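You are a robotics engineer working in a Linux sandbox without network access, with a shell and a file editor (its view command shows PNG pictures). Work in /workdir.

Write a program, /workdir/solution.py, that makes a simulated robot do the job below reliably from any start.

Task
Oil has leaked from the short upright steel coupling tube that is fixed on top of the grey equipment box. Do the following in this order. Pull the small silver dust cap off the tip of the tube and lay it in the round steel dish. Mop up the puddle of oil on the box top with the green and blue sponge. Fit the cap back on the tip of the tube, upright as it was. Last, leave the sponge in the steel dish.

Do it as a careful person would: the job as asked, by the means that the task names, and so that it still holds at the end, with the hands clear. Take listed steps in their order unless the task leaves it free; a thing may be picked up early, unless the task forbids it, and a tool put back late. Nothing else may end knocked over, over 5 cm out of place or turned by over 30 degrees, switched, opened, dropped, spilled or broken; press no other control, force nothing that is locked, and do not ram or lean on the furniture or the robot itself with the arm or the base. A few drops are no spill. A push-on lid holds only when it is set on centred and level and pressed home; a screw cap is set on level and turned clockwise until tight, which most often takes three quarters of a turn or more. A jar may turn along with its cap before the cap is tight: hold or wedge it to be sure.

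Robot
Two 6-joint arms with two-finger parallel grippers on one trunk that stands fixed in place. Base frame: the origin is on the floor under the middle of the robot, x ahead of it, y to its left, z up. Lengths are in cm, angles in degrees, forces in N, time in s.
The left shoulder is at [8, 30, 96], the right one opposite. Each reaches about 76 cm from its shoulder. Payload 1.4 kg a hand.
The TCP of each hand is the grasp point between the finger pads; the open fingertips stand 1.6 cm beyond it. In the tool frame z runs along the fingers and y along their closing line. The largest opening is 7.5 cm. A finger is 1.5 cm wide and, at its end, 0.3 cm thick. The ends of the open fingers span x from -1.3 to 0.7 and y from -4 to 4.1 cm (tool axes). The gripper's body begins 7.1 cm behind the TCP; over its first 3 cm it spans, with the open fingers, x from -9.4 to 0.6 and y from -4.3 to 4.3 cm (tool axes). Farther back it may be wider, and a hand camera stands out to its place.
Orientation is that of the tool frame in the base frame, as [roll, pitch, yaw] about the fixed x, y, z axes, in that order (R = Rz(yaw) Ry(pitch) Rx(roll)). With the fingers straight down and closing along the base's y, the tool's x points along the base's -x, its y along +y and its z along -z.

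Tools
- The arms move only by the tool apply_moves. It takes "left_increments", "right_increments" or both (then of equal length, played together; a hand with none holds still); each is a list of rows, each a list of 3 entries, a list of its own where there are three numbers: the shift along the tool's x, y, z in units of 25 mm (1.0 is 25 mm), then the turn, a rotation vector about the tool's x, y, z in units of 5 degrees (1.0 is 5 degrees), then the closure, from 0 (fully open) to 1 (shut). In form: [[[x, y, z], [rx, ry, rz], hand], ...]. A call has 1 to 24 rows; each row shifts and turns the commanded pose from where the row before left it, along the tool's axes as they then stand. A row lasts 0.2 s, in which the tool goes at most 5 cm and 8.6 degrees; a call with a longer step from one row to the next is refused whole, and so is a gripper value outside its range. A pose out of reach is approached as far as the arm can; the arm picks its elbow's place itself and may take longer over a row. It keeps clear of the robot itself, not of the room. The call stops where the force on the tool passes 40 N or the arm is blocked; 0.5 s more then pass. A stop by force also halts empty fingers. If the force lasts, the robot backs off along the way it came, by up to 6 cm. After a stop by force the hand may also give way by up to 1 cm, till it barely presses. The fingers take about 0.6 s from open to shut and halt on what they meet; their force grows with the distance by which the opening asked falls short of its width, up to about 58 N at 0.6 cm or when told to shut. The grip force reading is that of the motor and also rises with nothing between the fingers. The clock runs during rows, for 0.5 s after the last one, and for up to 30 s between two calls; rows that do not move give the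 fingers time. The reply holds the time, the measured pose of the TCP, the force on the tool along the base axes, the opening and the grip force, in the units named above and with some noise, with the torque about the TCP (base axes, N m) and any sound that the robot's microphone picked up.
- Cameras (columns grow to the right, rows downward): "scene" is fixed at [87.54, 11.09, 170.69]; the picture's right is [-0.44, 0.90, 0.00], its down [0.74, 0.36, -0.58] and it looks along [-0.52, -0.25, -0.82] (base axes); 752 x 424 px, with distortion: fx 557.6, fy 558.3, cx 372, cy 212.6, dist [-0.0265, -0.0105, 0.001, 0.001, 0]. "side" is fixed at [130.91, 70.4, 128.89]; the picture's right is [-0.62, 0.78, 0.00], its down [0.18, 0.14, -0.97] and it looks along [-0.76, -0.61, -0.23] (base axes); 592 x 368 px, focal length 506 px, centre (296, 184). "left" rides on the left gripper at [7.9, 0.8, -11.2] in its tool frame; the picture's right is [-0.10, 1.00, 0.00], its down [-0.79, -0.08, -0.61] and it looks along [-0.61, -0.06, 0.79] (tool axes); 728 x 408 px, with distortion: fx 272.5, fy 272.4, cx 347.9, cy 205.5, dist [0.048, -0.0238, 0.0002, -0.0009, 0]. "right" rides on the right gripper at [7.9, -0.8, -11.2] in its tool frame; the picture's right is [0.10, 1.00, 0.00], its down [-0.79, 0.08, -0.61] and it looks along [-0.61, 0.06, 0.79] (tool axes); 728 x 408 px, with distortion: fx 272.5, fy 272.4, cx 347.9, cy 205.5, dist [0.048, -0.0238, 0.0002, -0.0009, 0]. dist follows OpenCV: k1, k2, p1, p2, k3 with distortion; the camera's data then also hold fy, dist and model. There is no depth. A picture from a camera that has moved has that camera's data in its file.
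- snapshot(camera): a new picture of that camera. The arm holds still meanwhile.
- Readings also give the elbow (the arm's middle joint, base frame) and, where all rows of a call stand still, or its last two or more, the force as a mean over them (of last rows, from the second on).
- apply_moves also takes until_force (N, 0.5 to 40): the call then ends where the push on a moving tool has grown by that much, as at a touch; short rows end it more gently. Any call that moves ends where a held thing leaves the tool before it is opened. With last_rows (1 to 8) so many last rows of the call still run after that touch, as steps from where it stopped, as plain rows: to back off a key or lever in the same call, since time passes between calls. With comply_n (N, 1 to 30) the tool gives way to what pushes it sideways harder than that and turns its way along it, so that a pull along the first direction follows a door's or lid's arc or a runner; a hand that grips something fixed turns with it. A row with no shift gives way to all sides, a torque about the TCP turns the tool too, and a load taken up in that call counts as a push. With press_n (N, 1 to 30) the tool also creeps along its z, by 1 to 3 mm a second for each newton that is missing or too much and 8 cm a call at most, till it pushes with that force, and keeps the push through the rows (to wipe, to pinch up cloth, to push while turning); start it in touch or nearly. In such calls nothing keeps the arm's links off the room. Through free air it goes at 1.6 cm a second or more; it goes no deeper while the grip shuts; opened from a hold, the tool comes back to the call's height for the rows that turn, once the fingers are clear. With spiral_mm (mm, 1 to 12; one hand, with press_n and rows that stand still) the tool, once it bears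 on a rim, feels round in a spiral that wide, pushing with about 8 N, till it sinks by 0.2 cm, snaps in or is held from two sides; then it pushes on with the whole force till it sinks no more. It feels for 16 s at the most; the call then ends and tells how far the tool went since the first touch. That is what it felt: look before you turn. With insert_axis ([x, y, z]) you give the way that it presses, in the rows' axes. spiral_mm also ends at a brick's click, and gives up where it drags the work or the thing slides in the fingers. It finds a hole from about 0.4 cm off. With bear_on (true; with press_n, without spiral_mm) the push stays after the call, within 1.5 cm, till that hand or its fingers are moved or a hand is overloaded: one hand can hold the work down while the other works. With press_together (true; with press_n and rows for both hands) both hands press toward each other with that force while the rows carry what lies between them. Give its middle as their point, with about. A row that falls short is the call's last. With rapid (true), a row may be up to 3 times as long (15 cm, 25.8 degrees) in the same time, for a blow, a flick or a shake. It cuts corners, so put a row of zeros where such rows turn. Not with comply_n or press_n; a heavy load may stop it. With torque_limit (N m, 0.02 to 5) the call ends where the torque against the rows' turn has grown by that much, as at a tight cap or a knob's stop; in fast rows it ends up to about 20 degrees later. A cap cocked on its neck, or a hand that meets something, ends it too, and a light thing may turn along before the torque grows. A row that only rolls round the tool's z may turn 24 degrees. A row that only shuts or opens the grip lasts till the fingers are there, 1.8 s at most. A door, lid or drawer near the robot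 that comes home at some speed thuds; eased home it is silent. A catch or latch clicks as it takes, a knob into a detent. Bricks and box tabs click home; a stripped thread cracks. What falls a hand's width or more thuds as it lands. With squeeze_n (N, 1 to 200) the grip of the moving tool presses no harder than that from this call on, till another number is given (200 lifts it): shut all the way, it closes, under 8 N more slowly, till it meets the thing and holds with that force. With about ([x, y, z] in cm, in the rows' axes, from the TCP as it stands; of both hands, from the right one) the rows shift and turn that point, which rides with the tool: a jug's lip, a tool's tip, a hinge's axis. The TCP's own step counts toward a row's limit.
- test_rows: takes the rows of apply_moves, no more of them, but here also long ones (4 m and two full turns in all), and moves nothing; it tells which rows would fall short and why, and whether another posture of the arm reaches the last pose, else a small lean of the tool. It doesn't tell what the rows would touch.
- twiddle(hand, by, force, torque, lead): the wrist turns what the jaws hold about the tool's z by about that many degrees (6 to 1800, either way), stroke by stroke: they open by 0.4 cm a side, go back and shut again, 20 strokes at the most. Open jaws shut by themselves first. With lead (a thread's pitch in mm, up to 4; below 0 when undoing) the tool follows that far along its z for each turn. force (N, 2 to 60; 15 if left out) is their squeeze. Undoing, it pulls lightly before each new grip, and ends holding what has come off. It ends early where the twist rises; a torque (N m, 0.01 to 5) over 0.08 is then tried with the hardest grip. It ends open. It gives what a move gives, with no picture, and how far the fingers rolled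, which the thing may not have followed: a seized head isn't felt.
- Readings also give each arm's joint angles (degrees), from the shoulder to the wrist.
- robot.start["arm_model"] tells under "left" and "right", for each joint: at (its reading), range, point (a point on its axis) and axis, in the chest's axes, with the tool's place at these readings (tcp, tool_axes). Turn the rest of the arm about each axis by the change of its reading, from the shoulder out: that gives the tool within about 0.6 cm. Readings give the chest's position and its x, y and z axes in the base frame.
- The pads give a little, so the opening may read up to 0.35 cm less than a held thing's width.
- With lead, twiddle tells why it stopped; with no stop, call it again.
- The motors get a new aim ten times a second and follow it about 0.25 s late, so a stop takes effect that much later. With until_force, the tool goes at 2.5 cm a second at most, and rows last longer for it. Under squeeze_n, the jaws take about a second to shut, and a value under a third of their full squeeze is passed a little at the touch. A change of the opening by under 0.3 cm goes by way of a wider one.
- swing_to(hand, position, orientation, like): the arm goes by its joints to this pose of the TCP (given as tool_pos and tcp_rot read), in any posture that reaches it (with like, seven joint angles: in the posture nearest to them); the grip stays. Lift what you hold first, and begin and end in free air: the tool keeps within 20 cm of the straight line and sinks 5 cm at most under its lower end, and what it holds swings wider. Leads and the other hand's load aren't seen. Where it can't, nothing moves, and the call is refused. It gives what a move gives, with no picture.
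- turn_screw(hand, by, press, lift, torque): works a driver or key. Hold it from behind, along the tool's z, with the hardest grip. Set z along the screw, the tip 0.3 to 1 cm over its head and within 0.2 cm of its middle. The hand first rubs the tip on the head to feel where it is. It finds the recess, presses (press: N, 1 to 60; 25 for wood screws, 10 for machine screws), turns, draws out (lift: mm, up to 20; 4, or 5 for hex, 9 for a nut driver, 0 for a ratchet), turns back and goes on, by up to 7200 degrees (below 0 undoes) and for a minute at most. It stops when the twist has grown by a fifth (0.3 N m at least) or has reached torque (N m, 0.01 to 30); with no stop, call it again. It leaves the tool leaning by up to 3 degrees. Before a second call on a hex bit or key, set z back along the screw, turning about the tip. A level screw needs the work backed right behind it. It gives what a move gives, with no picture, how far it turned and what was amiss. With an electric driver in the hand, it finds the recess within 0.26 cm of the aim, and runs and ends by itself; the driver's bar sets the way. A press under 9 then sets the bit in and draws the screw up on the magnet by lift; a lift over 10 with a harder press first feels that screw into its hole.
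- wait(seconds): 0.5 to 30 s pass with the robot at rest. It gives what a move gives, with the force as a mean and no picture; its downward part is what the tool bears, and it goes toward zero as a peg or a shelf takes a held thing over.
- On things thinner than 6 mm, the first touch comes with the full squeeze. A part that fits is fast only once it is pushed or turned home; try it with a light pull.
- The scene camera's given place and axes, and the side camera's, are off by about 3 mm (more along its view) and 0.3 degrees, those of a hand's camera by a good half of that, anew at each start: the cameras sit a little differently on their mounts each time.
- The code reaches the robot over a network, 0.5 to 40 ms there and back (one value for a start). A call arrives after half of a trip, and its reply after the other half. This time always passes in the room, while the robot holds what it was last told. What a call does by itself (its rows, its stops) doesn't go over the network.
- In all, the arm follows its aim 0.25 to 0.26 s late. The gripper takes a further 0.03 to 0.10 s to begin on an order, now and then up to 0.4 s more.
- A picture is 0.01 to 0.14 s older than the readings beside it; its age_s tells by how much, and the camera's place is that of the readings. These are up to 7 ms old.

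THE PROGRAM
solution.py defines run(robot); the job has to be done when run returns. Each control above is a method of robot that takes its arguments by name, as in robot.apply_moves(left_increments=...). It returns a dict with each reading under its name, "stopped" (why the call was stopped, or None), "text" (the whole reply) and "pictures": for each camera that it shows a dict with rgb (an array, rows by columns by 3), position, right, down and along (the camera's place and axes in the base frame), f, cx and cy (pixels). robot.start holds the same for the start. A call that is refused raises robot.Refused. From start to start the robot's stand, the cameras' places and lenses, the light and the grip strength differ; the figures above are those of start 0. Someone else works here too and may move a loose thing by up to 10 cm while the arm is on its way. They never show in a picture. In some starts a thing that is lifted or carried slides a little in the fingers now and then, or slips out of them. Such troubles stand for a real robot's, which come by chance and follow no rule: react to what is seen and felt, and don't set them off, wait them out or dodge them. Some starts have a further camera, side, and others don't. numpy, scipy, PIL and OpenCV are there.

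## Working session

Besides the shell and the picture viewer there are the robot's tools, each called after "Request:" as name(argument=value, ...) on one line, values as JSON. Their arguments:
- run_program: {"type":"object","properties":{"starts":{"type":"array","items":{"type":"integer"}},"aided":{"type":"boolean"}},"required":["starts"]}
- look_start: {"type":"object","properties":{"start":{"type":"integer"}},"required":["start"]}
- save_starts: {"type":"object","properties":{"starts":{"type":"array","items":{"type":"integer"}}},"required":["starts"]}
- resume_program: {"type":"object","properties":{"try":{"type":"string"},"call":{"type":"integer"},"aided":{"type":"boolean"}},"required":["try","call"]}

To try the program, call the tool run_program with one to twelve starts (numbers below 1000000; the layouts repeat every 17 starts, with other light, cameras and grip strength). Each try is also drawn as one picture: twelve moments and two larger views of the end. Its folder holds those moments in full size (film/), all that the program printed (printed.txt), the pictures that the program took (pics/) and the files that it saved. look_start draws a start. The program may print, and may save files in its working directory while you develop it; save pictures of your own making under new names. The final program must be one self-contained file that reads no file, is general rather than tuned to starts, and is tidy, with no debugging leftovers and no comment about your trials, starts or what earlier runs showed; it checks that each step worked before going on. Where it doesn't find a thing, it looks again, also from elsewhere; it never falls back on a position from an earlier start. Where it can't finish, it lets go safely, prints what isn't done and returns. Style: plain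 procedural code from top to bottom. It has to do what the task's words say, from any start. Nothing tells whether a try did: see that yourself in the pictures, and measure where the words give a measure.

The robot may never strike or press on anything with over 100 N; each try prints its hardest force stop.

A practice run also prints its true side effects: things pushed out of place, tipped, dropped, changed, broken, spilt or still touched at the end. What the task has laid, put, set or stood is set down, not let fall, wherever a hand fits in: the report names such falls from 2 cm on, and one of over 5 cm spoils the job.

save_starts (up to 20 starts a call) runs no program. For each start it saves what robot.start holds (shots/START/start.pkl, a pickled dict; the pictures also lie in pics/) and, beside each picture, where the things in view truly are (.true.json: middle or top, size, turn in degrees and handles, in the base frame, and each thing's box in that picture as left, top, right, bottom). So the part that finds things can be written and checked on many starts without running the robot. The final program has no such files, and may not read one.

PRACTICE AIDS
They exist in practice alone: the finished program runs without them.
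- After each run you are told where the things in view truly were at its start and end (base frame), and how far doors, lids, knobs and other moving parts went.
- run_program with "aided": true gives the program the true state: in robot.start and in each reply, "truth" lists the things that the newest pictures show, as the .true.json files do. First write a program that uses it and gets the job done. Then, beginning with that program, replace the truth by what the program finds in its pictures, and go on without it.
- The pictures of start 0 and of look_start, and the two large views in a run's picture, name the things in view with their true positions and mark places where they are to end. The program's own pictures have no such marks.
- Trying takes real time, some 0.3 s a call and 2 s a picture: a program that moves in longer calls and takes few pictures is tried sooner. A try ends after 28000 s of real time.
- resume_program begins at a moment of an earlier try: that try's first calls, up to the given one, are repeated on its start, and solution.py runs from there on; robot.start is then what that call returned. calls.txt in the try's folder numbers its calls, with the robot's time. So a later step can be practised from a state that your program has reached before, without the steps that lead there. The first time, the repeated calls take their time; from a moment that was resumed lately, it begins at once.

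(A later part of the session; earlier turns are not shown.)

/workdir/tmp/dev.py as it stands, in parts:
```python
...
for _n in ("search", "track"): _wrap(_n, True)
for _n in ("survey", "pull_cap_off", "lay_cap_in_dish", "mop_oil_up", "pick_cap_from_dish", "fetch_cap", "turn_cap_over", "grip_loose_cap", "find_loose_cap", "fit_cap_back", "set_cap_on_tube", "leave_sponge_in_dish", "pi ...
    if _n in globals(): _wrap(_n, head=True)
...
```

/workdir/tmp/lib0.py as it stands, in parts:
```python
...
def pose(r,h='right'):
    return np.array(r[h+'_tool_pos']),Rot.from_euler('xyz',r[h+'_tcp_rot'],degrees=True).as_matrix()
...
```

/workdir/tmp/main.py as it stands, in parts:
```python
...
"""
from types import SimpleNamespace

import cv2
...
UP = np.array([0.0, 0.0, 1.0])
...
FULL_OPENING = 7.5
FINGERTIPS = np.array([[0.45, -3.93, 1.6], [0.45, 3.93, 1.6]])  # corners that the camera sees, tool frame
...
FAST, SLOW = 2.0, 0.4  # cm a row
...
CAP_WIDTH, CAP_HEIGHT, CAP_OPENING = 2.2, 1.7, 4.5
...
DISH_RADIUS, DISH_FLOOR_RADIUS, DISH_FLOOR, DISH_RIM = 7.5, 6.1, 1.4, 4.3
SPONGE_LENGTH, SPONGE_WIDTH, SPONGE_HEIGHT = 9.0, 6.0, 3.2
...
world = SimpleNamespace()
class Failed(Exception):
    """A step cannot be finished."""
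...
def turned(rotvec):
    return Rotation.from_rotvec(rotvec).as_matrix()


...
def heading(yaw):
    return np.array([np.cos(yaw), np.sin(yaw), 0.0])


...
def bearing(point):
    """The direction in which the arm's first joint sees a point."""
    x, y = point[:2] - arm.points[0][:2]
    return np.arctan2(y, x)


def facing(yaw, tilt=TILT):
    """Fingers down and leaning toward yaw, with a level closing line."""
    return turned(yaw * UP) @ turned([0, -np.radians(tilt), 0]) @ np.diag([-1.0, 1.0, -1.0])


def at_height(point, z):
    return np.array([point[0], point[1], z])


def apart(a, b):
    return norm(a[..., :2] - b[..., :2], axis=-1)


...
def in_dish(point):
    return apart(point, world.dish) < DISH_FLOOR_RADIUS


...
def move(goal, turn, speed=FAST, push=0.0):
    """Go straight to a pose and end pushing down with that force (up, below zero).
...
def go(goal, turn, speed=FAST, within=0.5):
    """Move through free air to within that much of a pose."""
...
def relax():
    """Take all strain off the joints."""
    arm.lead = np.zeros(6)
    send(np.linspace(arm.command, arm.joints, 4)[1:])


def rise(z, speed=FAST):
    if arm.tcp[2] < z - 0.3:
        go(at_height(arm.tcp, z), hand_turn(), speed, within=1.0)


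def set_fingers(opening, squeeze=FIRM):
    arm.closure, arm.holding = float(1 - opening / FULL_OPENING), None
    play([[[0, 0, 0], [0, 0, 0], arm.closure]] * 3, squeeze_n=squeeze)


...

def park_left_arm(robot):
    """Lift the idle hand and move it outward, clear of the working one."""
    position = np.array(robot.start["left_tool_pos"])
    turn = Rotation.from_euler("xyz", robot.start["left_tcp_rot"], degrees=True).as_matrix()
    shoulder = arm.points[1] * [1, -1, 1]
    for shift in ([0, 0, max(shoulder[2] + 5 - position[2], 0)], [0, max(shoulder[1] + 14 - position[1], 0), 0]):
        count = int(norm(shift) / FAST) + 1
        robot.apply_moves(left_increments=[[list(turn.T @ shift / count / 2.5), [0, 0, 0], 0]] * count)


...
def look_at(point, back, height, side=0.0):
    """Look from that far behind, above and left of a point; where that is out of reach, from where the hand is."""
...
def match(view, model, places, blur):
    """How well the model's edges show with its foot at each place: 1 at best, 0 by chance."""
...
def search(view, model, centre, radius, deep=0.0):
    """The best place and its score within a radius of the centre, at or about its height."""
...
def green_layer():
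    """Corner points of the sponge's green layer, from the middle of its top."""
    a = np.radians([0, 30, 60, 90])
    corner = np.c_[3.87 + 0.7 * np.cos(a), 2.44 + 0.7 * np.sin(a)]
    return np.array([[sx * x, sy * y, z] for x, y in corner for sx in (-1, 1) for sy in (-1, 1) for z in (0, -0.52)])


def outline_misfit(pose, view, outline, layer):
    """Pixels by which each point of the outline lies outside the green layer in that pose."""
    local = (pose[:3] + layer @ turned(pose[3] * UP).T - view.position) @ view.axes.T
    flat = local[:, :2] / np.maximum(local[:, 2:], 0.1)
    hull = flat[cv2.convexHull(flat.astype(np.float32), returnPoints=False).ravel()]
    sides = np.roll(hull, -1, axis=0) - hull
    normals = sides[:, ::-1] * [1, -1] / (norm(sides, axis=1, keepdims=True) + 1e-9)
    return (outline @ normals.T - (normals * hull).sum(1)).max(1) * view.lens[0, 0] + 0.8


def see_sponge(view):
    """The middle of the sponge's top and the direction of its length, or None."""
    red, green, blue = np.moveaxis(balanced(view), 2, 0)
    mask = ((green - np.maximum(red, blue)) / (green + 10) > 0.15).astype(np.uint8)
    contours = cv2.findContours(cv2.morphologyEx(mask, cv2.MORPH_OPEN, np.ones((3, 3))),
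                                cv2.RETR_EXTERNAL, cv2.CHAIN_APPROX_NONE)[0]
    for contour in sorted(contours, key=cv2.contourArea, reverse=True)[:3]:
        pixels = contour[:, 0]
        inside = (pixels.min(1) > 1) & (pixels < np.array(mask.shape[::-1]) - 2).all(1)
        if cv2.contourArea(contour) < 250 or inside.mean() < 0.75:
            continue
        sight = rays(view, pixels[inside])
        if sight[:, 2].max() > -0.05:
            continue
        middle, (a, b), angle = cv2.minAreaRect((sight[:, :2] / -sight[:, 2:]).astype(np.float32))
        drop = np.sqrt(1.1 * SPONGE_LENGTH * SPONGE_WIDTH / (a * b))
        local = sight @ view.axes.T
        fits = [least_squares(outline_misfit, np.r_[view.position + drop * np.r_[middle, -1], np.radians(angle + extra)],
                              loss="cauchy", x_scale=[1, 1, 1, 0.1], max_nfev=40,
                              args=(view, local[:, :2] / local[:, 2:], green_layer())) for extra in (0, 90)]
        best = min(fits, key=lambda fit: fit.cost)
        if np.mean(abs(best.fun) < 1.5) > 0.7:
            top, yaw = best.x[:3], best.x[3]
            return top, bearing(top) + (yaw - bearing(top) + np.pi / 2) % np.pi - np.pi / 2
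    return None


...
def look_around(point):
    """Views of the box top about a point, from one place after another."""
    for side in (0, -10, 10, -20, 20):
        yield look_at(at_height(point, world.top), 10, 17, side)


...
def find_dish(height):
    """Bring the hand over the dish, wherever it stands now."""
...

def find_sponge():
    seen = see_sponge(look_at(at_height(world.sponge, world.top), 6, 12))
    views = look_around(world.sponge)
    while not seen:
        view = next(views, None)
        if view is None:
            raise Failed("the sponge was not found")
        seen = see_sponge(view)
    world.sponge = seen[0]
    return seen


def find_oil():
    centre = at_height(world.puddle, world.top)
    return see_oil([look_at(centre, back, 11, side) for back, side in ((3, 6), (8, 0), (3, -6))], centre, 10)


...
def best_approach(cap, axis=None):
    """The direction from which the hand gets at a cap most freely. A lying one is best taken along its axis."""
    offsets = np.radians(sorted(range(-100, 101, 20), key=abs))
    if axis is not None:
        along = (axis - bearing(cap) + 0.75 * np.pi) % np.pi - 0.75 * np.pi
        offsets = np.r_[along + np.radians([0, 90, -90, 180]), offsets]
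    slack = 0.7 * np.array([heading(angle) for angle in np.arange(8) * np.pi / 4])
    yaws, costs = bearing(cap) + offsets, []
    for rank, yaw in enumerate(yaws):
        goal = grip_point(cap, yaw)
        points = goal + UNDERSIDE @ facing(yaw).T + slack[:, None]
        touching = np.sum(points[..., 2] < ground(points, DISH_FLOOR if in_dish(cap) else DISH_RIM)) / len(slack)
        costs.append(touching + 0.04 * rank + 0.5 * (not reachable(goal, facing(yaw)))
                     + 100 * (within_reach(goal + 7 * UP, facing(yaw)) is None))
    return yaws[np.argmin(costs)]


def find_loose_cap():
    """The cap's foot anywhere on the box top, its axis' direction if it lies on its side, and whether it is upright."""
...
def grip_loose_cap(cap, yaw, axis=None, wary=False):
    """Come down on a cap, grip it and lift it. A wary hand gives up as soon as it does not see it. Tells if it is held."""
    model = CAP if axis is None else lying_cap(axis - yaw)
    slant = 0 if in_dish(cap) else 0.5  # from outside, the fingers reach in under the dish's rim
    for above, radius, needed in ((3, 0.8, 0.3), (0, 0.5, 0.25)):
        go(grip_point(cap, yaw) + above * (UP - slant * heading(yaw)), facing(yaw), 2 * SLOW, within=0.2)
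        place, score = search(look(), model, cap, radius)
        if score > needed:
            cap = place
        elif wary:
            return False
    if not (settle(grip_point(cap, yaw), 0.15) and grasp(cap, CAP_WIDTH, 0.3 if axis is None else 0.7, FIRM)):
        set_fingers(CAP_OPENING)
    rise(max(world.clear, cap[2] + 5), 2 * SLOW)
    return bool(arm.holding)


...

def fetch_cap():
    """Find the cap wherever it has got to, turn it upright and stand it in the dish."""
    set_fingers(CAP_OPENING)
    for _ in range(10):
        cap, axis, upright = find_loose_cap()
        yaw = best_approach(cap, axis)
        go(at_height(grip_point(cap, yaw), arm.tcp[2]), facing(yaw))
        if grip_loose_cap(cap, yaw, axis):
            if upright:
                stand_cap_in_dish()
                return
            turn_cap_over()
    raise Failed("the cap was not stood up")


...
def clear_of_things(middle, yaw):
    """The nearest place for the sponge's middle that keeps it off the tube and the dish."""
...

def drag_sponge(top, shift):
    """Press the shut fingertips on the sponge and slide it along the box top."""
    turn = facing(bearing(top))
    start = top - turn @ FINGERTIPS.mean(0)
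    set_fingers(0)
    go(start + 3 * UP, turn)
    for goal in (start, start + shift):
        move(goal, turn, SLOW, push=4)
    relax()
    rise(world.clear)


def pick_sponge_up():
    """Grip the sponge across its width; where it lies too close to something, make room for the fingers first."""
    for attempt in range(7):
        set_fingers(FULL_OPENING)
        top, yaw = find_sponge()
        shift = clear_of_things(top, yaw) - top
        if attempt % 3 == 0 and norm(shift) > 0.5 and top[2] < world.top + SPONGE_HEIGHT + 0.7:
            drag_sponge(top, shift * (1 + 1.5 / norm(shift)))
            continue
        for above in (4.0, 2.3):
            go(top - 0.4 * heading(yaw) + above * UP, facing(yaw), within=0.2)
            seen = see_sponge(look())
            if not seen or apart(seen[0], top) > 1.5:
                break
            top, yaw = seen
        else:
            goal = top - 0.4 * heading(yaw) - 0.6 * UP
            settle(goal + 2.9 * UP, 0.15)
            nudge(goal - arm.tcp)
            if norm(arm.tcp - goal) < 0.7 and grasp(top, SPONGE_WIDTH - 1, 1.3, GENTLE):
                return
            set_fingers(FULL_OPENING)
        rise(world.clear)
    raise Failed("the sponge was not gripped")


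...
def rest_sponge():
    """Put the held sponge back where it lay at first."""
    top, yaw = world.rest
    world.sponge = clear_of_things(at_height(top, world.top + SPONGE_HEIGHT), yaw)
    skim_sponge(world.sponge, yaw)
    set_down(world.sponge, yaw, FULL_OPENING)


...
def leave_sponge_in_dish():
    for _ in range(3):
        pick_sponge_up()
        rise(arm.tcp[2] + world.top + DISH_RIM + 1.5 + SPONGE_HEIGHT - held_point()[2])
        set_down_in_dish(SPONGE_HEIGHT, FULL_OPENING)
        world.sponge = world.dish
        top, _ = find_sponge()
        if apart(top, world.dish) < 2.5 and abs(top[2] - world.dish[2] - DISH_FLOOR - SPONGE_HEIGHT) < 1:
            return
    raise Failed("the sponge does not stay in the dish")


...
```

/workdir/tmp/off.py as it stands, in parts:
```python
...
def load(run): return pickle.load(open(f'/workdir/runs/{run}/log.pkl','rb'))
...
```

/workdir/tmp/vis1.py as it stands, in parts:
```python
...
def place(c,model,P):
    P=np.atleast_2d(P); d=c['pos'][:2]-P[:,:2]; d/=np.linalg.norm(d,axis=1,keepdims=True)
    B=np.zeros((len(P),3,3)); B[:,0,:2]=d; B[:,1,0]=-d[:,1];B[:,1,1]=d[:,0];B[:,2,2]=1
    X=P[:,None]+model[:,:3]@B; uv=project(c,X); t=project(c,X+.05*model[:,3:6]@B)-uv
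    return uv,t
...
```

```bash
cd /workdir && python - <<'E'
p='tmp/main.py'; s=open(p).read()
def rep(a,b):
    global s
    assert s.count(a)==1,(s.count(a),a)
    s=s.replace(a,b)
def cut(a,b):
    global s
    i=s.index(a); j=s.index(b,i); out=s[i:j]; s=s[:i]+s[j:]; return out
# --- the sponge's pose, level or leaning
rep('''    """Pixels by which each point of the outline lies outside the green layer in that pose."""
    local = (pose[:3] + layer @ turned(pose[3] * UP).T - view.position) @ view.axes.T
''','''    """Pixels by which each point of the outline lies outside the green layer, given its place, yaw and any lean."""
    local = (pose[:3] + Rotation.from_euler("zyx"[:len(pose) - 3], pose[3:]).apply(layer) - view.position) @ view.axes.T
''')
rep('''def see_sponge(view):
    """The middle of the sponge's top and the direction of its length, or None."""
''','''def see_sponge(view, leaning=False):
    """The middle of the sponge's top and the direction of its length, or None. It is taken to lie flat, or to lean."""
    leans = [(0.5, 0), (-0.5, 0), (0, 0.5), (0, -0.5)] if leaning else [()]
''')
rep('''        local = sight @ view.axes.T
        fits = [least_squares(outline_misfit, np.r_[view.position + drop * np.r_[middle, -1], np.radians(angle + extra)],
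                              loss="cauchy", x_scale=[1, 1, 1, 0.1], max_nfev=40,
                              args=(view, local[:, :2] / local[:, 2:], green_layer())) for extra in (0, 90)]
''','''        local = sight @ view.axes.T
        guesses = [np.r_[view.position + drop * np.r_[middle, -1], np.radians(angle + extra), lean]
                   for extra in (0, 90) for lean in leans]
        fits = [least_squares(outline_misfit, guess, loss="cauchy", x_scale=[1, 1, 1] + [0.1] * (len(guess) - 3),
                              max_nfev=40, args=(view, local[:, :2] / local[:, 2:], green_layer())) for guess in guesses]
''')
cut('def find_sponge():','def find_oil():')
rep('def find_oil():','''def find_sponge():
    """The middle of the sponge's top, the direction of its length, and whether it lies flat."""
    for view in chain([look_at(at_height(world.sponge, world.top), 6, 12)], look_around(world.sponge)):
        for leaning in (False, True):
            seen = see_sponge(view, leaning)
            if seen:
                world.sponge, yaw = seen
                return world.sponge, yaw, not leaning
    raise Failed("the sponge was not found")


def find_oil():''')
rep('from types import SimpleNamespace\n','from itertools import chain\nfrom types import SimpleNamespace\n')
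# --- one helper that slides things
cut('def drag_sponge(','def pick_sponge_up(')
rep('def park_left_arm(','''def drag(start, end):
    """Press the shut fingertips on a point of a thing and slide it to another place."""
    turn = facing(bearing(start))
    tips = turn @ FINGERTIPS.mean(0)
    set_fingers(0)
    go(start - tips + 4 * UP, turn)
    for point in (start, end):
        move(point - tips, turn, SLOW, push=4)
    relax()
    rise(world.clear)


def park_left_arm(''')
rep('''def pick_sponge_up():
    """Grip the sponge across its width; where it lies too close to something, make room for the fingers first."""
    for attempt in range(7):
        set_fingers(FULL_OPENING)
        top, yaw = find_sponge()
        shift = clear_of_things(top, yaw) - top
        if attempt % 3 == 0 and norm(shift) > 0.5 and top[2] < world.top + SPONGE_HEIGHT + 0.7:
            drag_sponge(top, shift * (1 + 1.5 / norm(shift)))
            continue
''','''def resting_place():
    """Where the middle of the sponge's top lay at first."""
    top, yaw = world.rest
    return clear_of_things(at_height(top, world.top + SPONGE_HEIGHT), yaw)


def pick_sponge_up():
    """Grip the sponge across its width. If it leans, or leaves no room for a finger, slide it free first."""
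    for attempt in range(8):
        set_fingers(FULL_OPENING)
        top, yaw, flat = find_sponge()
        hemmed_in = top[2] < world.top + SPONGE_HEIGHT + 0.7 and apart(clear_of_things(top, yaw), top) > 0.5
        if attempt % 2 == 0 and (not flat or hemmed_in and not in_dish(top)):
            drag(top, world.dish + (DISH_FLOOR + SPONGE_HEIGHT) * UP if in_dish(top) else resting_place())
            continue
''')
rep('''    top, yaw = world.rest
    world.sponge = clear_of_things(at_height(top, world.top + SPONGE_HEIGHT), yaw)
''','''    world.sponge, yaw = resting_place(), world.rest[1]
''')
rep('''        top, _ = find_sponge()
        if apart(top, world.dish) < 2.5 and''','''        top, _, flat = find_sponge()
        if flat and apart(top, world.dish) < 2.5 and''')
# --- room for the fingers beside the dish
rep('''def fetch_cap():''','''def slide_dish_from(cap):
    """Make room for the fingers between a cap and the dish's overhanging rim."""
    find_dish(11)
    floor, distance = world.dish + DISH_FLOOR * UP, apart(world.dish, cap)
    drag(floor, floor + at_height(world.dish - cap, 0) / distance * np.clip(DISH_RADIUS + 4 - distance, 0, 3.5))
    set_fingers(CAP_OPENING)
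    find_dish(11)


def fetch_cap():''')
rep('''    for _ in range(10):
        cap, axis, upright = find_loose_cap()
        yaw = best_approach(cap, axis)
''','''    for attempt in range(10):
        cap, axis, upright = find_loose_cap()
        if attempt == 0 and not in_dish(cap) and apart(cap, world.dish) < DISH_RADIUS + 3:
            slide_dish_from(cap)
            continue
        yaw = best_approach(cap, axis)
''')
rep('range(-100, 101, 20)','range(-80, 81, 20)')
rep('''    slant = 0 if in_dish(cap) else 0.5  # from outside, the fingers reach in under the dish's rim
''','')
rep('above * (UP - slant * heading(yaw))','above * UP')
open(p,'w').write(s)
E
sed -i 's/"drag_sponge"/"drag", "slide_dish_from"/' tmp/dev.py
cat > tmp/vs2.py <<'E'
from off import *
for run,ids in (('020_start12',range(52,58)),('020_start13',range(68,74))):
    L=load(run)
    for i in ids:
        v=view(L[i]); o=[o for o in L[i]['truth'] if o['name']=='sponge']
        c=np.array(o[0]['corners']); n=np.cross(c[1]-c[0],c[3]-c[0]); n*=np.sign(n[2])/norm(n)
        t0=time.time(); a=see_sponge(v); b=see_sponge(v,True)
        print(run,i,a,b and (b[0]-np.array(o[0]['centre'])-1.6*n, round(np.degrees(b[1]))),round(time.time()-t0,1))
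# level sponges: the flat fit must be as before
import importlib.util
sp=importlib.util.spec_from_file_location('old','main_v5.py'); old=importlib.util.module_from_spec(sp); sp.loader.exec_module(old); vars(old.arm).update(vars(arm))
for run in ('014_start32','014_start37','014_start41'):
    for e in load(run):
        if 'sponge' in e['tag'] or 'survey' in e['tag']:
            v=view(e); a,b=see_sponge(v),old.see_sponge(v)
            print('.' if (a is None and b is None) or (a and b and norm(a[0]-b[0])<.02) else (a,b),end='')
E
cd tmp && python vs2.py
```

```text
020_start12 52 None (array([-0.66,  1.05,  1.08]), 17) 0.2
020_start12 53 None (array([-0.69,  1.24,  1.08]), 18) 0.2
020_start12 54 None (array([-0.26,  0.42,  1.18]), 18) 0.2
020_start12 55 None (array([-0.99,  1.61,  0.96]), 17) 0.2
020_start12 56 None (array([0.25, 0.56, 0.83]), 16) 0.3
020_start12 57 None None 0.0
020_start13 68 None (array([-0.21, -0.16,  0.34]), 56) 0.3
020_start13 69 None (array([-2.5 , -2.28,  2.26]), 61) 0.2
020_start13 70 None (array([-0.34, -0.58,  0.41]), 54) 0.2
020_start13 71 None (array([-0.53,  0.3 ,  0.55]), 57) 0.3
020_start13 72 None None 0.0
020_start13 73 None None 0.0
.................................
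```

```bash
cd /workdir && (cat tmp/main.py tmp/dev.py; echo "_SEED, _DO = 0, (1, 1)"; cat tmp/slips.py) > solution.py; python -c "import ast;ast.parse(open('/workdir/solution.py').read())"
```

```text
(no output)
```

Request:
run_program(starts=[9,12,13,1,6], aided=true)

```text
start 9: the program ran to its end; ended at 1775 s after 912 calls; force stops 0; side effects: coupling cap tipped; round nest tipped; coupling cap on the floor; round nest on the floor; parts dish on the floor; parts dish was pushed out of place; picture: runs/021_start9/film.png
truly, at the start (base frame, cm): coupling dust cap middle [60.0, -26.5, 90.9], turned 0.0 degrees; parts dish top [48.4, 5.0, 88.0], turned 0.0 degrees; sponge middle [47.4, -10.0, 88.2]; round locating nest middle [43.0, 31.0, 90.7], turned 0.0 degrees; pendant power switch middle [36.1, 10.0, 79.5], turned to 90.0 degrees (shut 0.0, open 90.0); pendant stop button middle [36.1, -8.0, 80.3], slid to 0.0 (shut 0.0, open 0.5); antenna middle [60.3, -31.7, 70.0], turned to 0.0 degrees (shut 0.0, open 180.0); sealed kit pack middle [59.3, 30.5, 87.9], turned 0.0 degrees; sealed kit pack middle [59.5, 30.5, 90.6], turned 1.0 degrees; steel parts dish middle [48.4, 5.0, 88.7], turned 0.0 degrees; cordless control pendant middle [35.8, 1.0, 67.5], turned -90.0 degrees; emergency stop button middle [73.7, -32.7, 74.9], slid to 0.0 (shut 0.0, open 0.6); blue reset button middle [73.8, -30.6, 68.7], slid to -0.0 (shut 0.0, open 0.3)
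truly, at the end (base frame, cm): coupling dust cap middle [-150.3, 24.4, 1.3], turned 75.0 degrees; sponge middle [47.9, -9.6, 88.2]; pendant power switch middle [36.1, 10.0, 79.5], turned to 90.0 degrees (shut 0.0, open 90.0); sealed kit pack middle [59.5, 30.5, 90.6], turned 1.0 degrees; sealed kit pack middle [59.3, 30.5, 87.9], turned 0.0 degrees; pendant stop button middle [36.1, -8.0, 80.3], slid to 0.0 (shut 0.0, open 0.5); cordless control pendant middle [35.8, 1.0, 67.5], turned -90.0 degrees; oblong locating nest middle [76.9, 31.5, 90.7], turned 1.0 degrees
truly, parts that move: pendant power switch turns from 0 (shut) to 90 (open) degrees: 90 at the start, 90 to 90 on the way, 90 at the end; pendant stop button slides from 0 (shut) to 5 (open) mm: 0 at the start, 0 to 0 on the way, 0 at the end; antenna turns from 0 (shut) to 180 (open) degrees: 0 at the start, 0 to 0 on the way, 0 at the end; emergency stop button slides from 0 (shut) to 6 (open) mm: 0 at the start, 0 to 0 on the way, -0 at the end; blue reset button slides from 0 (shut) to 3 (open) mm: -0 at the start, -0 to -0 on the way, -0 at the end; equipment box door turns from 0 (shut) to 110 (open) degrees: 0 at the start, 0 to 0 on the way, 0 at the end
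plan {'cap': ('set_down_in_dish', 0.77, 1), 'sponge': ('set_down_in_dish', 0.45, 0)}
dropped cap at [49.02, -2.62, 93.47] -> cap[55.2, -3.5, 87.4]/180 sponge[47.4, -10.0, 88.2]/None
Something slipped out of the fingers.
Stopped, as the dish was not found. Not done: fit the cap back on, leave the sponge in the dish.
calls 912 t 1775.0 cpu 110 sounds [(23, 'pop'), (329, 'snap'), (857, 'pop'), (867, 'thud'), (869, 'thud, thud, thud'), (911, 'thud, thud, thud, thud')] stops []

start 12: the program ran to its end; ended at 489 s after 218 calls; force stops 0; side effects: none; picture: runs/021_start12/film.png
truly, at the start (base frame, cm): coupling dust cap middle [55.0, -21.5, 90.9], turned 0.0 degrees; parts dish top [43.4, 10.0, 88.0], turned 0.0 degrees; sponge middle [42.4, -5.0, 88.2]; pendant power switch middle [31.1, 15.0, 79.5], turned to 90.0 degrees (shut 0.0, open 90.0); round locating nest middle [38.0, 36.0, 90.7], turned 0.0 degrees; steel parts dish middle [43.4, 10.0, 88.7], turned 0.0 degrees; antenna middle [55.3, -26.7, 70.0], turned to 0.0 degrees (shut 0.0, open 180.0); sealed kit pack middle [54.3, 35.5, 87.9], turned 0.0 degrees; sealed kit pack middle [54.5, 35.5, 90.6], turned 1.0 degrees; cordless control pendant middle [30.8, 6.0, 67.5], turned -90.0 degrees; pendant stop button middle [31.1, -3.0, 80.3], slid to 0.0 (shut 0.0, open 0.5); emergency stop button middle [68.7, -27.7, 74.9], slid to 0.0 (shut 0.0, open 0.6); blue reset button middle [68.8, -25.6, 68.7], slid to -0.0 (shut 0.0, open 0.3); oblong locating nest middle [71.9, 36.5, 90.7], turned 1.0 degrees
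truly, at the end (base frame, cm): coupling dust cap middle [49.3, -5.9, 87.4], turned 45.0 degrees; parts dish top [43.4, 10.0, 88.0], turned 0.0 degrees; sponge middle [42.4, -5.0, 88.2]; round locating nest middle [38.0, 36.0, 90.7], turned 0.0 degrees; pendant stop button middle [31.1, -3.0, 80.3], slid to 0.0 (shut 0.0, open 0.5); steel parts dish middle [43.4, 10.0, 88.7], turned 0.0 degrees; sealed kit pack middle [54.5, 35.5, 90.6], turned 1.0 degrees; sealed kit pack middle [54.3, 35.5, 87.9], turned 0.0 degrees; pendant power switch middle [31.1, 15.0, 79.5], turned to 90.0 degrees (shut 0.0, open 90.0); antenna middle [55.3, -26.7, 70.0], turned to 0.0 degrees (shut 0.0, open 180.0); cordless control pendant middle [30.8, 6.0, 67.5], turned -90.0 degrees; oblong locating nest middle [71.9, 36.5, 90.7], turned 1.0 degrees
truly, parts that move: pendant power switch turns from 0 (shut) to 90 (open) degrees: 90 at the start, 90 to 90 on the way, 90 at the end; antenna turns from 0 (shut) to 180 (open) degrees: 0 at the start, 0 to 0 on the way, 0 at the end; pendant stop button slides from 0 (shut) to 5 (open) mm: 0 at the start, 0 to 0 on the way, 0 at the end; emergency stop button slides from 0 (shut) to 6 (open) mm: 0 at the start, 0 to 0 on the way, 0 at the end; blue reset button slides from 0 (shut) to 3 (open) mm: -0 at the start, -0 to -0 on the way, -0 at the end
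plan {'cap': ('set_down_in_dish', 0.34, -1), 'sponge': ('set_down_in_dish', 0.65, 0)}
dropped cap at [51.6, -13.27, 95.68] -> cap[53.2, -16.8, 87.4]/0 sponge[42.4, -5.0, 88.2]/None
Something slipped out of the fingers.
Something slipped out of the fingers.
Stopped, as the cap was not found. Not done: lay the cap in the dish, mop up the oil, fit the cap back on, leave the sponge in the dish.
calls 218 t 488.9 cpu 34 sounds [(23, 'pop')] stops [(65, 'stopped in row 21 (right hand): the held thing lef')]

start 13: the program ran to its end; ended at 523 s after 274 calls; force stops 0; side effects: none; picture: runs/021_start13/film.png
truly, at the start (base frame, cm): coupling dust cap middle [55.0, -21.5, 90.9], turned 0.0 degrees; parts dish top [43.4, 10.0, 88.0], turned 0.0 degrees; sponge middle [42.4, -5.0, 88.2]; pendant power switch middle [31.1, 15.0, 79.5], turned to 90.0 degrees (shut 0.0, open 90.0); round locating nest middle [38.0, 36.0, 90.7], turned 0.0 degrees; steel parts dish middle [43.4, 10.0, 88.7], turned 0.0 degrees; antenna middle [55.3, -26.7, 70.0], turned to 0.0 degrees (shut 0.0, open 180.0); sealed kit pack middle [54.3, 35.5, 87.9], turned 0.0 degrees; sealed kit pack middle [54.5, 35.5, 90.6], turned 1.0 degrees; cordless control pendant middle [30.8, 6.0, 67.5], turned -90.0 degrees; pendant stop button middle [31.1, -3.0, 80.3], slid to 0.0 (shut 0.0, open 0.5); emergency stop button middle [68.7, -27.7, 74.9], slid to 0.0 (shut 0.0, open 0.6); blue reset button middle [68.8, -25.6, 68.7], slid to -0.0 (shut 0.0, open 0.3); oblong locating nest middle [71.9, 36.5, 90.7], turned 1.0 degrees
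truly, at the end (base frame, cm): coupling dust cap middle [55.0, -21.5, 90.9], turned -16.0 degrees; parts dish top [43.4, 10.0, 88.0], turned 0.0 degrees; sponge middle [43.5, 10.7, 89.6]; steel parts dish middle [43.4, 10.0, 88.7], turned 0.0 degrees; round locating nest middle [38.0, 36.0, 90.7], turned 0.0 degrees; pendant stop button middle [31.1, -3.0, 80.3], slid to 0.0 (shut 0.0, open 0.5); pendant power switch middle [31.1, 15.0, 79.5], turned to 90.0 degrees (shut 0.0, open 90.0); sealed kit pack middle [54.5, 35.5, 90.6], turned 1.0 degrees; sealed kit pack middle [54.3, 35.5, 87.9], turned 0.0 degrees; cordless control pendant middle [30.8, 6.0, 67.5], turned -90.0 degrees; oblong locating nest middle [71.9, 36.5, 90.7], turned 1.0 degrees
truly, parts that move: pendant power switch turns from 0 (shut) to 90 (open) degrees: 90 at the start, 90 to 90 on the way, 90 at the end; antenna turns from 0 (shut) to 180 (open) degrees: 0 at the start, 0 to 0 on the way, 0 at the end; pendant stop button slides from 0 (shut) to 5 (open) mm: 0 at the start, 0 to 0 on the way, 0 at the end; emergency stop button slides from 0 (shut) to 6 (open) mm: 0 at the start, 0 to 0 on the way, 0 at the end; blue reset button slides from 0 (shut) to 3 (open) mm: -0 at the start, -0 to -0 on the way, -0 at the end
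plan {'cap': ('set_down_in_dish', 0.38, 1), 'sponge': ('set_down_in_dish', 0.51, 0)}
dropped cap at [50.97, -11.46, 95.08] -> cap[57.3, -13.9, 87.4]/180 sponge[42.4, -5.0, 88.2]/None
Something slipped out of the fingers.
dropped sponge at [42.38, 4.29, 95.32] -> cap[55.0, -21.5, 90.9]/0 sponge[41.8, 2.7, 92.5]/None
Something slipped out of the fingers.
calls 274 t 523.0 cpu 16 sounds [(21, 'pop'), (224, 'snap')] stops []

start 1: the program ran to its end; ended at 397 s after 187 calls; force stops 0; side effects: coupling cap tipped; picture: runs/021_start1/film.png
truly, at the start (base frame, cm): coupling dust cap middle [55.0, -26.5, 90.9], turned 0.0 degrees; parts dish top [43.4, 5.0, 88.0], turned 0.0 degrees; sponge middle [42.4, -10.0, 88.2]; antenna middle [55.3, -31.7, 70.0], turned to 0.0 degrees (shut 0.0, open 180.0); round locating nest middle [38.0, 31.0, 90.7], turned 0.0 degrees; pendant stop button middle [31.1, -8.0, 80.3], slid to 0.0 (shut 0.0, open 0.5); emergency stop button middle [68.7, -32.7, 74.9], slid to 0.0 (shut 0.0, open 0.6); steel parts dish middle [43.4, 5.0, 88.7], turned 0.0 degrees; blue reset button middle [68.8, -30.6, 68.7], slid to -0.0 (shut 0.0, open 0.3); sealed kit pack middle [54.5, 30.5, 90.6], turned 1.0 degrees; sealed kit pack middle [54.3, 30.5, 87.9], turned 0.0 degrees; cordless control pendant middle [30.8, 1.0, 67.5], turned -90.0 degrees; pendant power switch middle [31.1, 10.0, 79.5], turned to 90.0 degrees (shut 0.0, open 90.0)
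truly, at the end (base frame, cm): coupling dust cap middle [48.9, -0.6, 87.7], turned -18.0 degrees; parts dish top [43.4, 5.0, 88.0], turned 0.0 degrees; sponge middle [42.4, -10.0, 88.2]; steel parts dish middle [43.4, 5.0, 88.7], turned 0.0 degrees; pendant stop button middle [31.1, -8.0, 80.3], slid to 0.0 (shut 0.0, open 0.5); round locating nest middle [38.0, 31.0, 90.7], turned 0.0 degrees; pendant power switch middle [31.1, 10.0, 79.5], turned to 90.0 degrees (shut 0.0, open 90.0); sealed kit pack middle [54.5, 30.5, 90.6], turned 1.0 degrees; cordless control pendant middle [30.8, 1.0, 67.5], turned -90.0 degrees; sealed kit pack middle [54.3, 30.5, 87.9], turned 0.0 degrees
truly, parts that move: antenna turns from 0 (shut) to 180 (open) degrees: 0 at the start, 0 to 0 on the way, 0 at the end; pendant stop button slides from 0 (shut) to 5 (open) mm: 0 at the start, 0 to 0 on the way, 0 at the end; emergency stop button slides from 0 (shut) to 6 (open) mm: 0 at the start, 0 to 0 on the way, 0 at the end; blue reset button slides from 0 (shut) to 3 (open) mm: -0 at the start, -0 to -0 on the way, -0 at the end; pendant power switch turns from 0 (shut) to 90 (open) degrees: 90 at the start, 90 to 90 on the way, 90 at the end
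plan {'cap': ('set_down_in_dish', 0.73, 0), 'sponge': ('wipe', 0.75, 0)}
dropped cap at [45.33, -2.39, 94.06] -> cap[48.9, -0.6, 87.7]/90 sponge[42.4, -10.0, 88.2]/None
Something slipped out of the fingers.
Stopped, as the cap was not found. Not done: lay the cap in the dish, mop up the oil, fit the cap back on, leave the sponge in the dish.
calls 187 t 396.6 cpu 28 sounds [(21, 'pop')] stops []

start 6: the program ran to its end; ended at 579 s after 321 calls; force stops 0; side effects: none; picture: runs/021_start6/film.png
truly, at the start (base frame, cm): coupling dust cap middle [60.0, -26.5, 90.9], turned 0.0 degrees; parts dish top [48.4, 5.0, 88.0], turned 0.0 degrees; sponge middle [47.4, -10.0, 88.2]; round locating nest middle [43.0, 31.0, 90.7], turned 0.0 degrees; pendant power switch middle [36.1, 10.0, 79.5], turned to 90.0 degrees (shut 0.0, open 90.0); pendant stop button middle [36.1, -8.0, 80.3], slid to 0.0 (shut 0.0, open 0.5); antenna middle [60.3, -31.7, 70.0], turned to 0.0 degrees (shut 0.0, open 180.0); sealed kit pack middle [59.3, 30.5, 87.9], turned 0.0 degrees; sealed kit pack middle [59.5, 30.5, 90.6], turned 1.0 degrees; steel parts dish middle [48.4, 5.0, 88.7], turned 0.0 degrees; cordless control pendant middle [35.8, 1.0, 67.5], turned -90.0 degrees; blue reset button middle [73.8, -30.6, 68.7], slid to -0.0 (shut 0.0, open 0.3)
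truly, at the end (base frame, cm): coupling dust cap middle [60.0, -26.5, 90.9], turned -75.0 degrees; parts dish top [48.4, 5.0, 88.0], turned 0.0 degrees; sponge middle [48.6, 5.6, 89.6]; steel parts dish middle [48.4, 5.0, 88.7], turned 0.0 degrees; pendant stop button middle [36.1, -8.0, 80.3], slid to 0.0 (shut 0.0, open 0.5); pendant power switch middle [36.1, 10.0, 79.5], turned to 90.0 degrees (shut 0.0, open 90.0); round locating nest middle [43.0, 31.0, 90.7], turned 0.0 degrees; cordless control pendant middle [35.8, 1.0, 67.5], turned -90.0 degrees; sealed kit pack middle [59.5, 30.5, 90.6], turned 1.0 degrees; sealed kit pack middle [59.3, 30.5, 87.9], turned 0.0 degrees
truly, parts that move: pendant power switch turns from 0 (shut) to 90 (open) degrees: 90 at the start, 90 to 90 on the way, 90 at the end; pendant stop button slides from 0 (shut) to 5 (open) mm: 0 at the start, 0 to 0 on the way, 0 at the end; antenna turns from 0 (shut) to 180 (open) degrees: 0 at the start, 0 to 0 on the way, 0 at the end; blue reset button slides from 0 (shut) to 3 (open) mm: -0 at the start, -0 to -0 on the way, -0 at the end; emergency stop button slides from 0 (shut) to 6 (open) mm: 0 at the start, 0 to 0 on the way, 0 at the end
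plan {'cap': ('set_down_in_dish', 0.64, 1), 'sponge': ('set_down_in_dish', 0.44, 0)}
dropped cap at [51.97, -5.78, 94.08] -> cap[58.5, -8.1, 87.4]/180 sponge[47.4, -10.0, 88.2]/None
Something slipped out of the fingers.
dropped sponge at [48.02, -1.41, 94.56] -> cap[60.0, -26.5, 90.9]/0 sponge[48.9, -5.3, 88.2]/None
Something slipped out of the fingers.
calls 321 t 578.8 cpu 18 sounds [(23, 'pop'), (263, 'snap')] stops []
```

```bash
cd /workdir && cat > tmp/story.py <<'E'
import pickle,numpy as np,re,sys
run=sys.argv[1]; a,b=int(sys.argv[2]),int(sys.argv[3]); pat=sys.argv[4] if len(sys.argv)>4 else 'see_loose|grasp|== (turn|drag|slide|fit|press|set_cap|pick_cap|fetch|mop|let|grip_cap|set_down)|shows_m'
C=pickle.load(open(f'runs/{run}/calls.pkl','rb')); T={}; last={}
for c in C:
    last=dict(last); last.update({o['name']:(o['centre'],o.get('tilt')) for o in c['r'].get('truth') or [] if 'centre' in o}); T[c['n']]=last
n=0; prev=None
for l in open(f'runs/{run}/trace.txt'):
    m=re.match(r' +#(\d+)',l)
    if m: n=int(m[1])
    if re.search(pat,l) and a<=n<=b:
        t=T.get(n,{}); now=(t.get('coupling dust cap'),t.get('steel parts dish',[''])[0])
        print(n,re.sub(r' +',' ',l.strip().replace(' []','')),*(now if now!=prev else ())); prev=now
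E
python tmp/story.py 021_start9 20 912 | cut -c1-150 | head -130
```

```text
25 == set_down_in_dish ([59.8, -26.5, 93.6], 0) [48.4, 5.0, 88.7]
37 == fetch_cap ([55.2, -3.5, 87.4], 180) [48.4, 5.0, 88.7]
44 see_loose_cap -> ([55.62 -3.42 86.03], None, 0.27)
52 see_loose_cap -> ([56.04 -3.72 86.03], None, 0.30)
52 shows_mouth -> True
64 grasp -> True ([55.2, -3.5, 87.5], 180) [48.4, 5.0, 88.7]
65 == turn_cap_over ([55.1, -3.5, 93.6], 176) [48.4, 5.0, 88.7]
85 see_loose_cap -> ([ 45.48 -23.27 86.03], 1.57, 0.29) ([45.6, -23.1, 87.7], 90) [48.4, 5.0, 88.7]
93 see_loose_cap -> ([ 45.9 -23.49 86.03], 1.96, 0.37)
103 grasp -> True ([46.0, -23.0, 87.7], 90) [48.4, 5.0, 88.7]
104 == turn_cap_over ([46.1, -22.9, 92.1], 91) [48.4, 5.0, 88.7]
123 see_loose_cap -> ([ 45.68 -23.07 86.03], None, 0.25) ([45.4, -23.0, 87.4], 0) [48.4, 5.0, 88.7]
132 see_loose_cap -> ([ 46.66 -24.09 86.03], 2.75, 0.10) ([54.0, -24.7, 87.4], 0) [48.4, 5.0, 88.7]
138 see_loose_cap -> ([52.58 1.86 90.33], 1.57, 0.19)
147 see_loose_cap -> ([53.24 1.56 90.33], 1.57, 0.16)
153 see_loose_cap -> ([54.49 14.57 86.03], None, 0.26)
161 see_loose_cap -> ([55.55 14.51 86.03], 1.96, 0.10)
168 see_loose_cap -> ([ 65.6 -28.2 86.03], None, 0.22)
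177 see_loose_cap -> ([ 64.42 -29.06 86.03], 0.00, 0.14)
184 see_loose_cap -> ([ 54.03 -24.07 86.03], None, 0.26)
193 see_loose_cap -> ([ 54.05 -24.93 86.03], None, 0.39)
193 shows_mouth -> False
205 grasp -> True ([53.9, -24.8, 87.5], 0) [48.4, 5.0, 88.7]
206 == set_down_in_dish ([54.1, -24.8, 92.7], 0) [48.4, 5.0, 88.7]
217 == mop_oil_up ([48.7, 5.0, 88.8], 0) [48.4, 5.0, 88.7]
237 grasp -> True
265 == fit_cap_back
265 == pick_cap_from_dish
282 grasp -> True ([48.6, 5.0, 88.9], 0) [48.4, 5.0, 88.7]
283 == set_cap_on_tube ([48.6, 5.0, 92.3], 1) [48.4, 5.0, 88.7]
324 == press_cap_home ([59.9, -26.5, 91.3], 1) [48.4, 5.0, 88.7]
335 == pick_cap_from_dish ([60.0, -26.5, 90.9], 0) [48.4, 5.0, 88.7]
337 == fetch_cap
343 see_loose_cap -> ([ 59.46 -25.9 90.63], None, 0.22)
350 see_loose_cap -> ([ 59.56 -26.44 90.63], None, 0.33)
350 shows_mouth -> False
359 grasp -> False
366 see_loose_cap -> ([ 66.16 -28.24 86.03], None, 0.21)
376 see_loose_cap -> ([ 64.9 -29.1 86.03], 0.00, 0.15)
382 see_loose_cap -> ([56.38 1.06 86.03], 0.79, 0.19)
400 see_loose_cap -> ([56.32 1.64 86.03], 1.18, 0.15)
406 see_loose_cap -> ([54.22 14.5 86.03], None, 0.25)
416 see_loose_cap -> ([54.88 13.48 86.03], None, 0.11)
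423 see_loose_cap -> ([ 66.06 -28.1 86.03], None, 0.21)
439 see_loose_cap -> ([ 66.08 -28.88 86.03], 0.00, 0.13)
447 see_loose_cap -> ([ 46.63 -15.47 86.03], 0.39, 0.18)
455 see_loose_cap -> ([ 47.85 -15.53 86.03], 0.39, 0.11)
462 see_loose_cap -> ([ 66.36 -28.04 86.03], None, 0.22)
473 see_loose_cap -> ([ 66.06 -29.22 86.03], 0.00, 0.16)
479 see_loose_cap -> ([56.18 1.06 86.03], 0.79, 0.19)
487 see_loose_cap -> ([55.96 0.28 86.03], 1.18, 0.15)
493 see_loose_cap -> ([54.22 14.7 86.03], None, 0.23)
504 see_loose_cap -> ([55.44 13.36 86.03], None, 0.10)
511 see_loose_cap -> ([ 59.46 -25.9 90.63], None, 0.21) ([60.0, -26.5, 90.9], 0) [48.4, 4.7, 88.7]
519 see_loose_cap -> ([ 59.56 -26.44 90.63], None, 0.38)
519 shows_mouth -> False
533 grasp -> False
540 see_loose_cap -> ([ 58.56 -26.84 90.63], None, 0.21)
549 see_loose_cap -> ([ 59.54 -26.42 90.63], None, 0.39)
549 shows_mouth -> False
561 grasp -> False
568 see_loose_cap -> ([ 58.54 -27.02 90.63], None, 0.21)
577 see_loose_cap -> ([ 59.52 -26.44 90.63], None, 0.36)
577 shows_mouth -> False
589 grasp -> False
596 see_loose_cap -> ([ 59.12 -26.04 90.63], None, 0.22)
606 see_loose_cap -> ([ 59.62 -26.26 90.63], None, 0.33)
606 shows_mouth -> False
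616 grasp -> False
623 see_loose_cap -> ([ 59.22 -25.86 90.63], None, 0.23)
633 see_loose_cap -> ([ 59.4 -26.08 90.63], None, 0.30)
633 shows_mouth -> False
645 grasp -> False
652 see_loose_cap -> ([ 59. -25.88 90.63], None, 0.22)
663 see_loose_cap -> ([ 60.38 -26.42 90.63], None, 0.28)
669 see_loose_cap -> ([56.58 1.26 86.03], 0.79, 0.18)
680 see_loose_cap -> ([55.96 1.12 86.03], 1.18, 0.15)
686 see_loose_cap -> ([54.22 14.3 86.03], None, 0.23)
696 see_loose_cap -> ([53.76 12.8 86.03], None, 0.09)
703 see_loose_cap -> ([ 66.06 -28.1 86.03], None, 0.22)
718 see_loose_cap -> ([ 64.88 -29.04 86.03], 0.00, 0.15)
725 see_loose_cap -> ([ 54.03 -29.07 86.03], 0.00, 0.17)
734 see_loose_cap -> ([ 55.09 -29.61 86.03], 0.00, 0.12)
740 see_loose_cap -> ([ 59.2 -25.88 90.63], None, 0.21)
751 see_loose_cap -> ([ 60.18 -26.26 90.63], None, 0.31)
751 shows_mouth -> False
761 grasp -> False
768 see_loose_cap -> ([ 59.18 -25.86 90.63], None, 0.21)
777 see_loose_cap -> ([ 59.28 -26.16 90.63], None, 0.29)
777 shows_mouth -> False
791 grasp -> False
798 see_loose_cap -> ([ 58.48 -26.76 90.63], None, 0.22)
807 see_loose_cap -> ([ 59.54 -26.34 90.63], None, 0.35)
807 shows_mouth -> False
820 grasp -> False
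827 see_loose_cap -> ([ 59.14 -25.94 90.63], None, 0.24)
844 see_loose_cap -> ([ 60.36 -26.56 90.63], None, 0.33)
844 shows_mouth -> False
855 grasp -> True
858 == set_down_in_dish ([59.3, -26.5, 93.5], 1) [48.4, 4.7, 88.7]
887 == let_go ([36.2, 28.5, 93.9], 24) [38.9, 28.4, 88.8]
887 == set_down_in_dish
```

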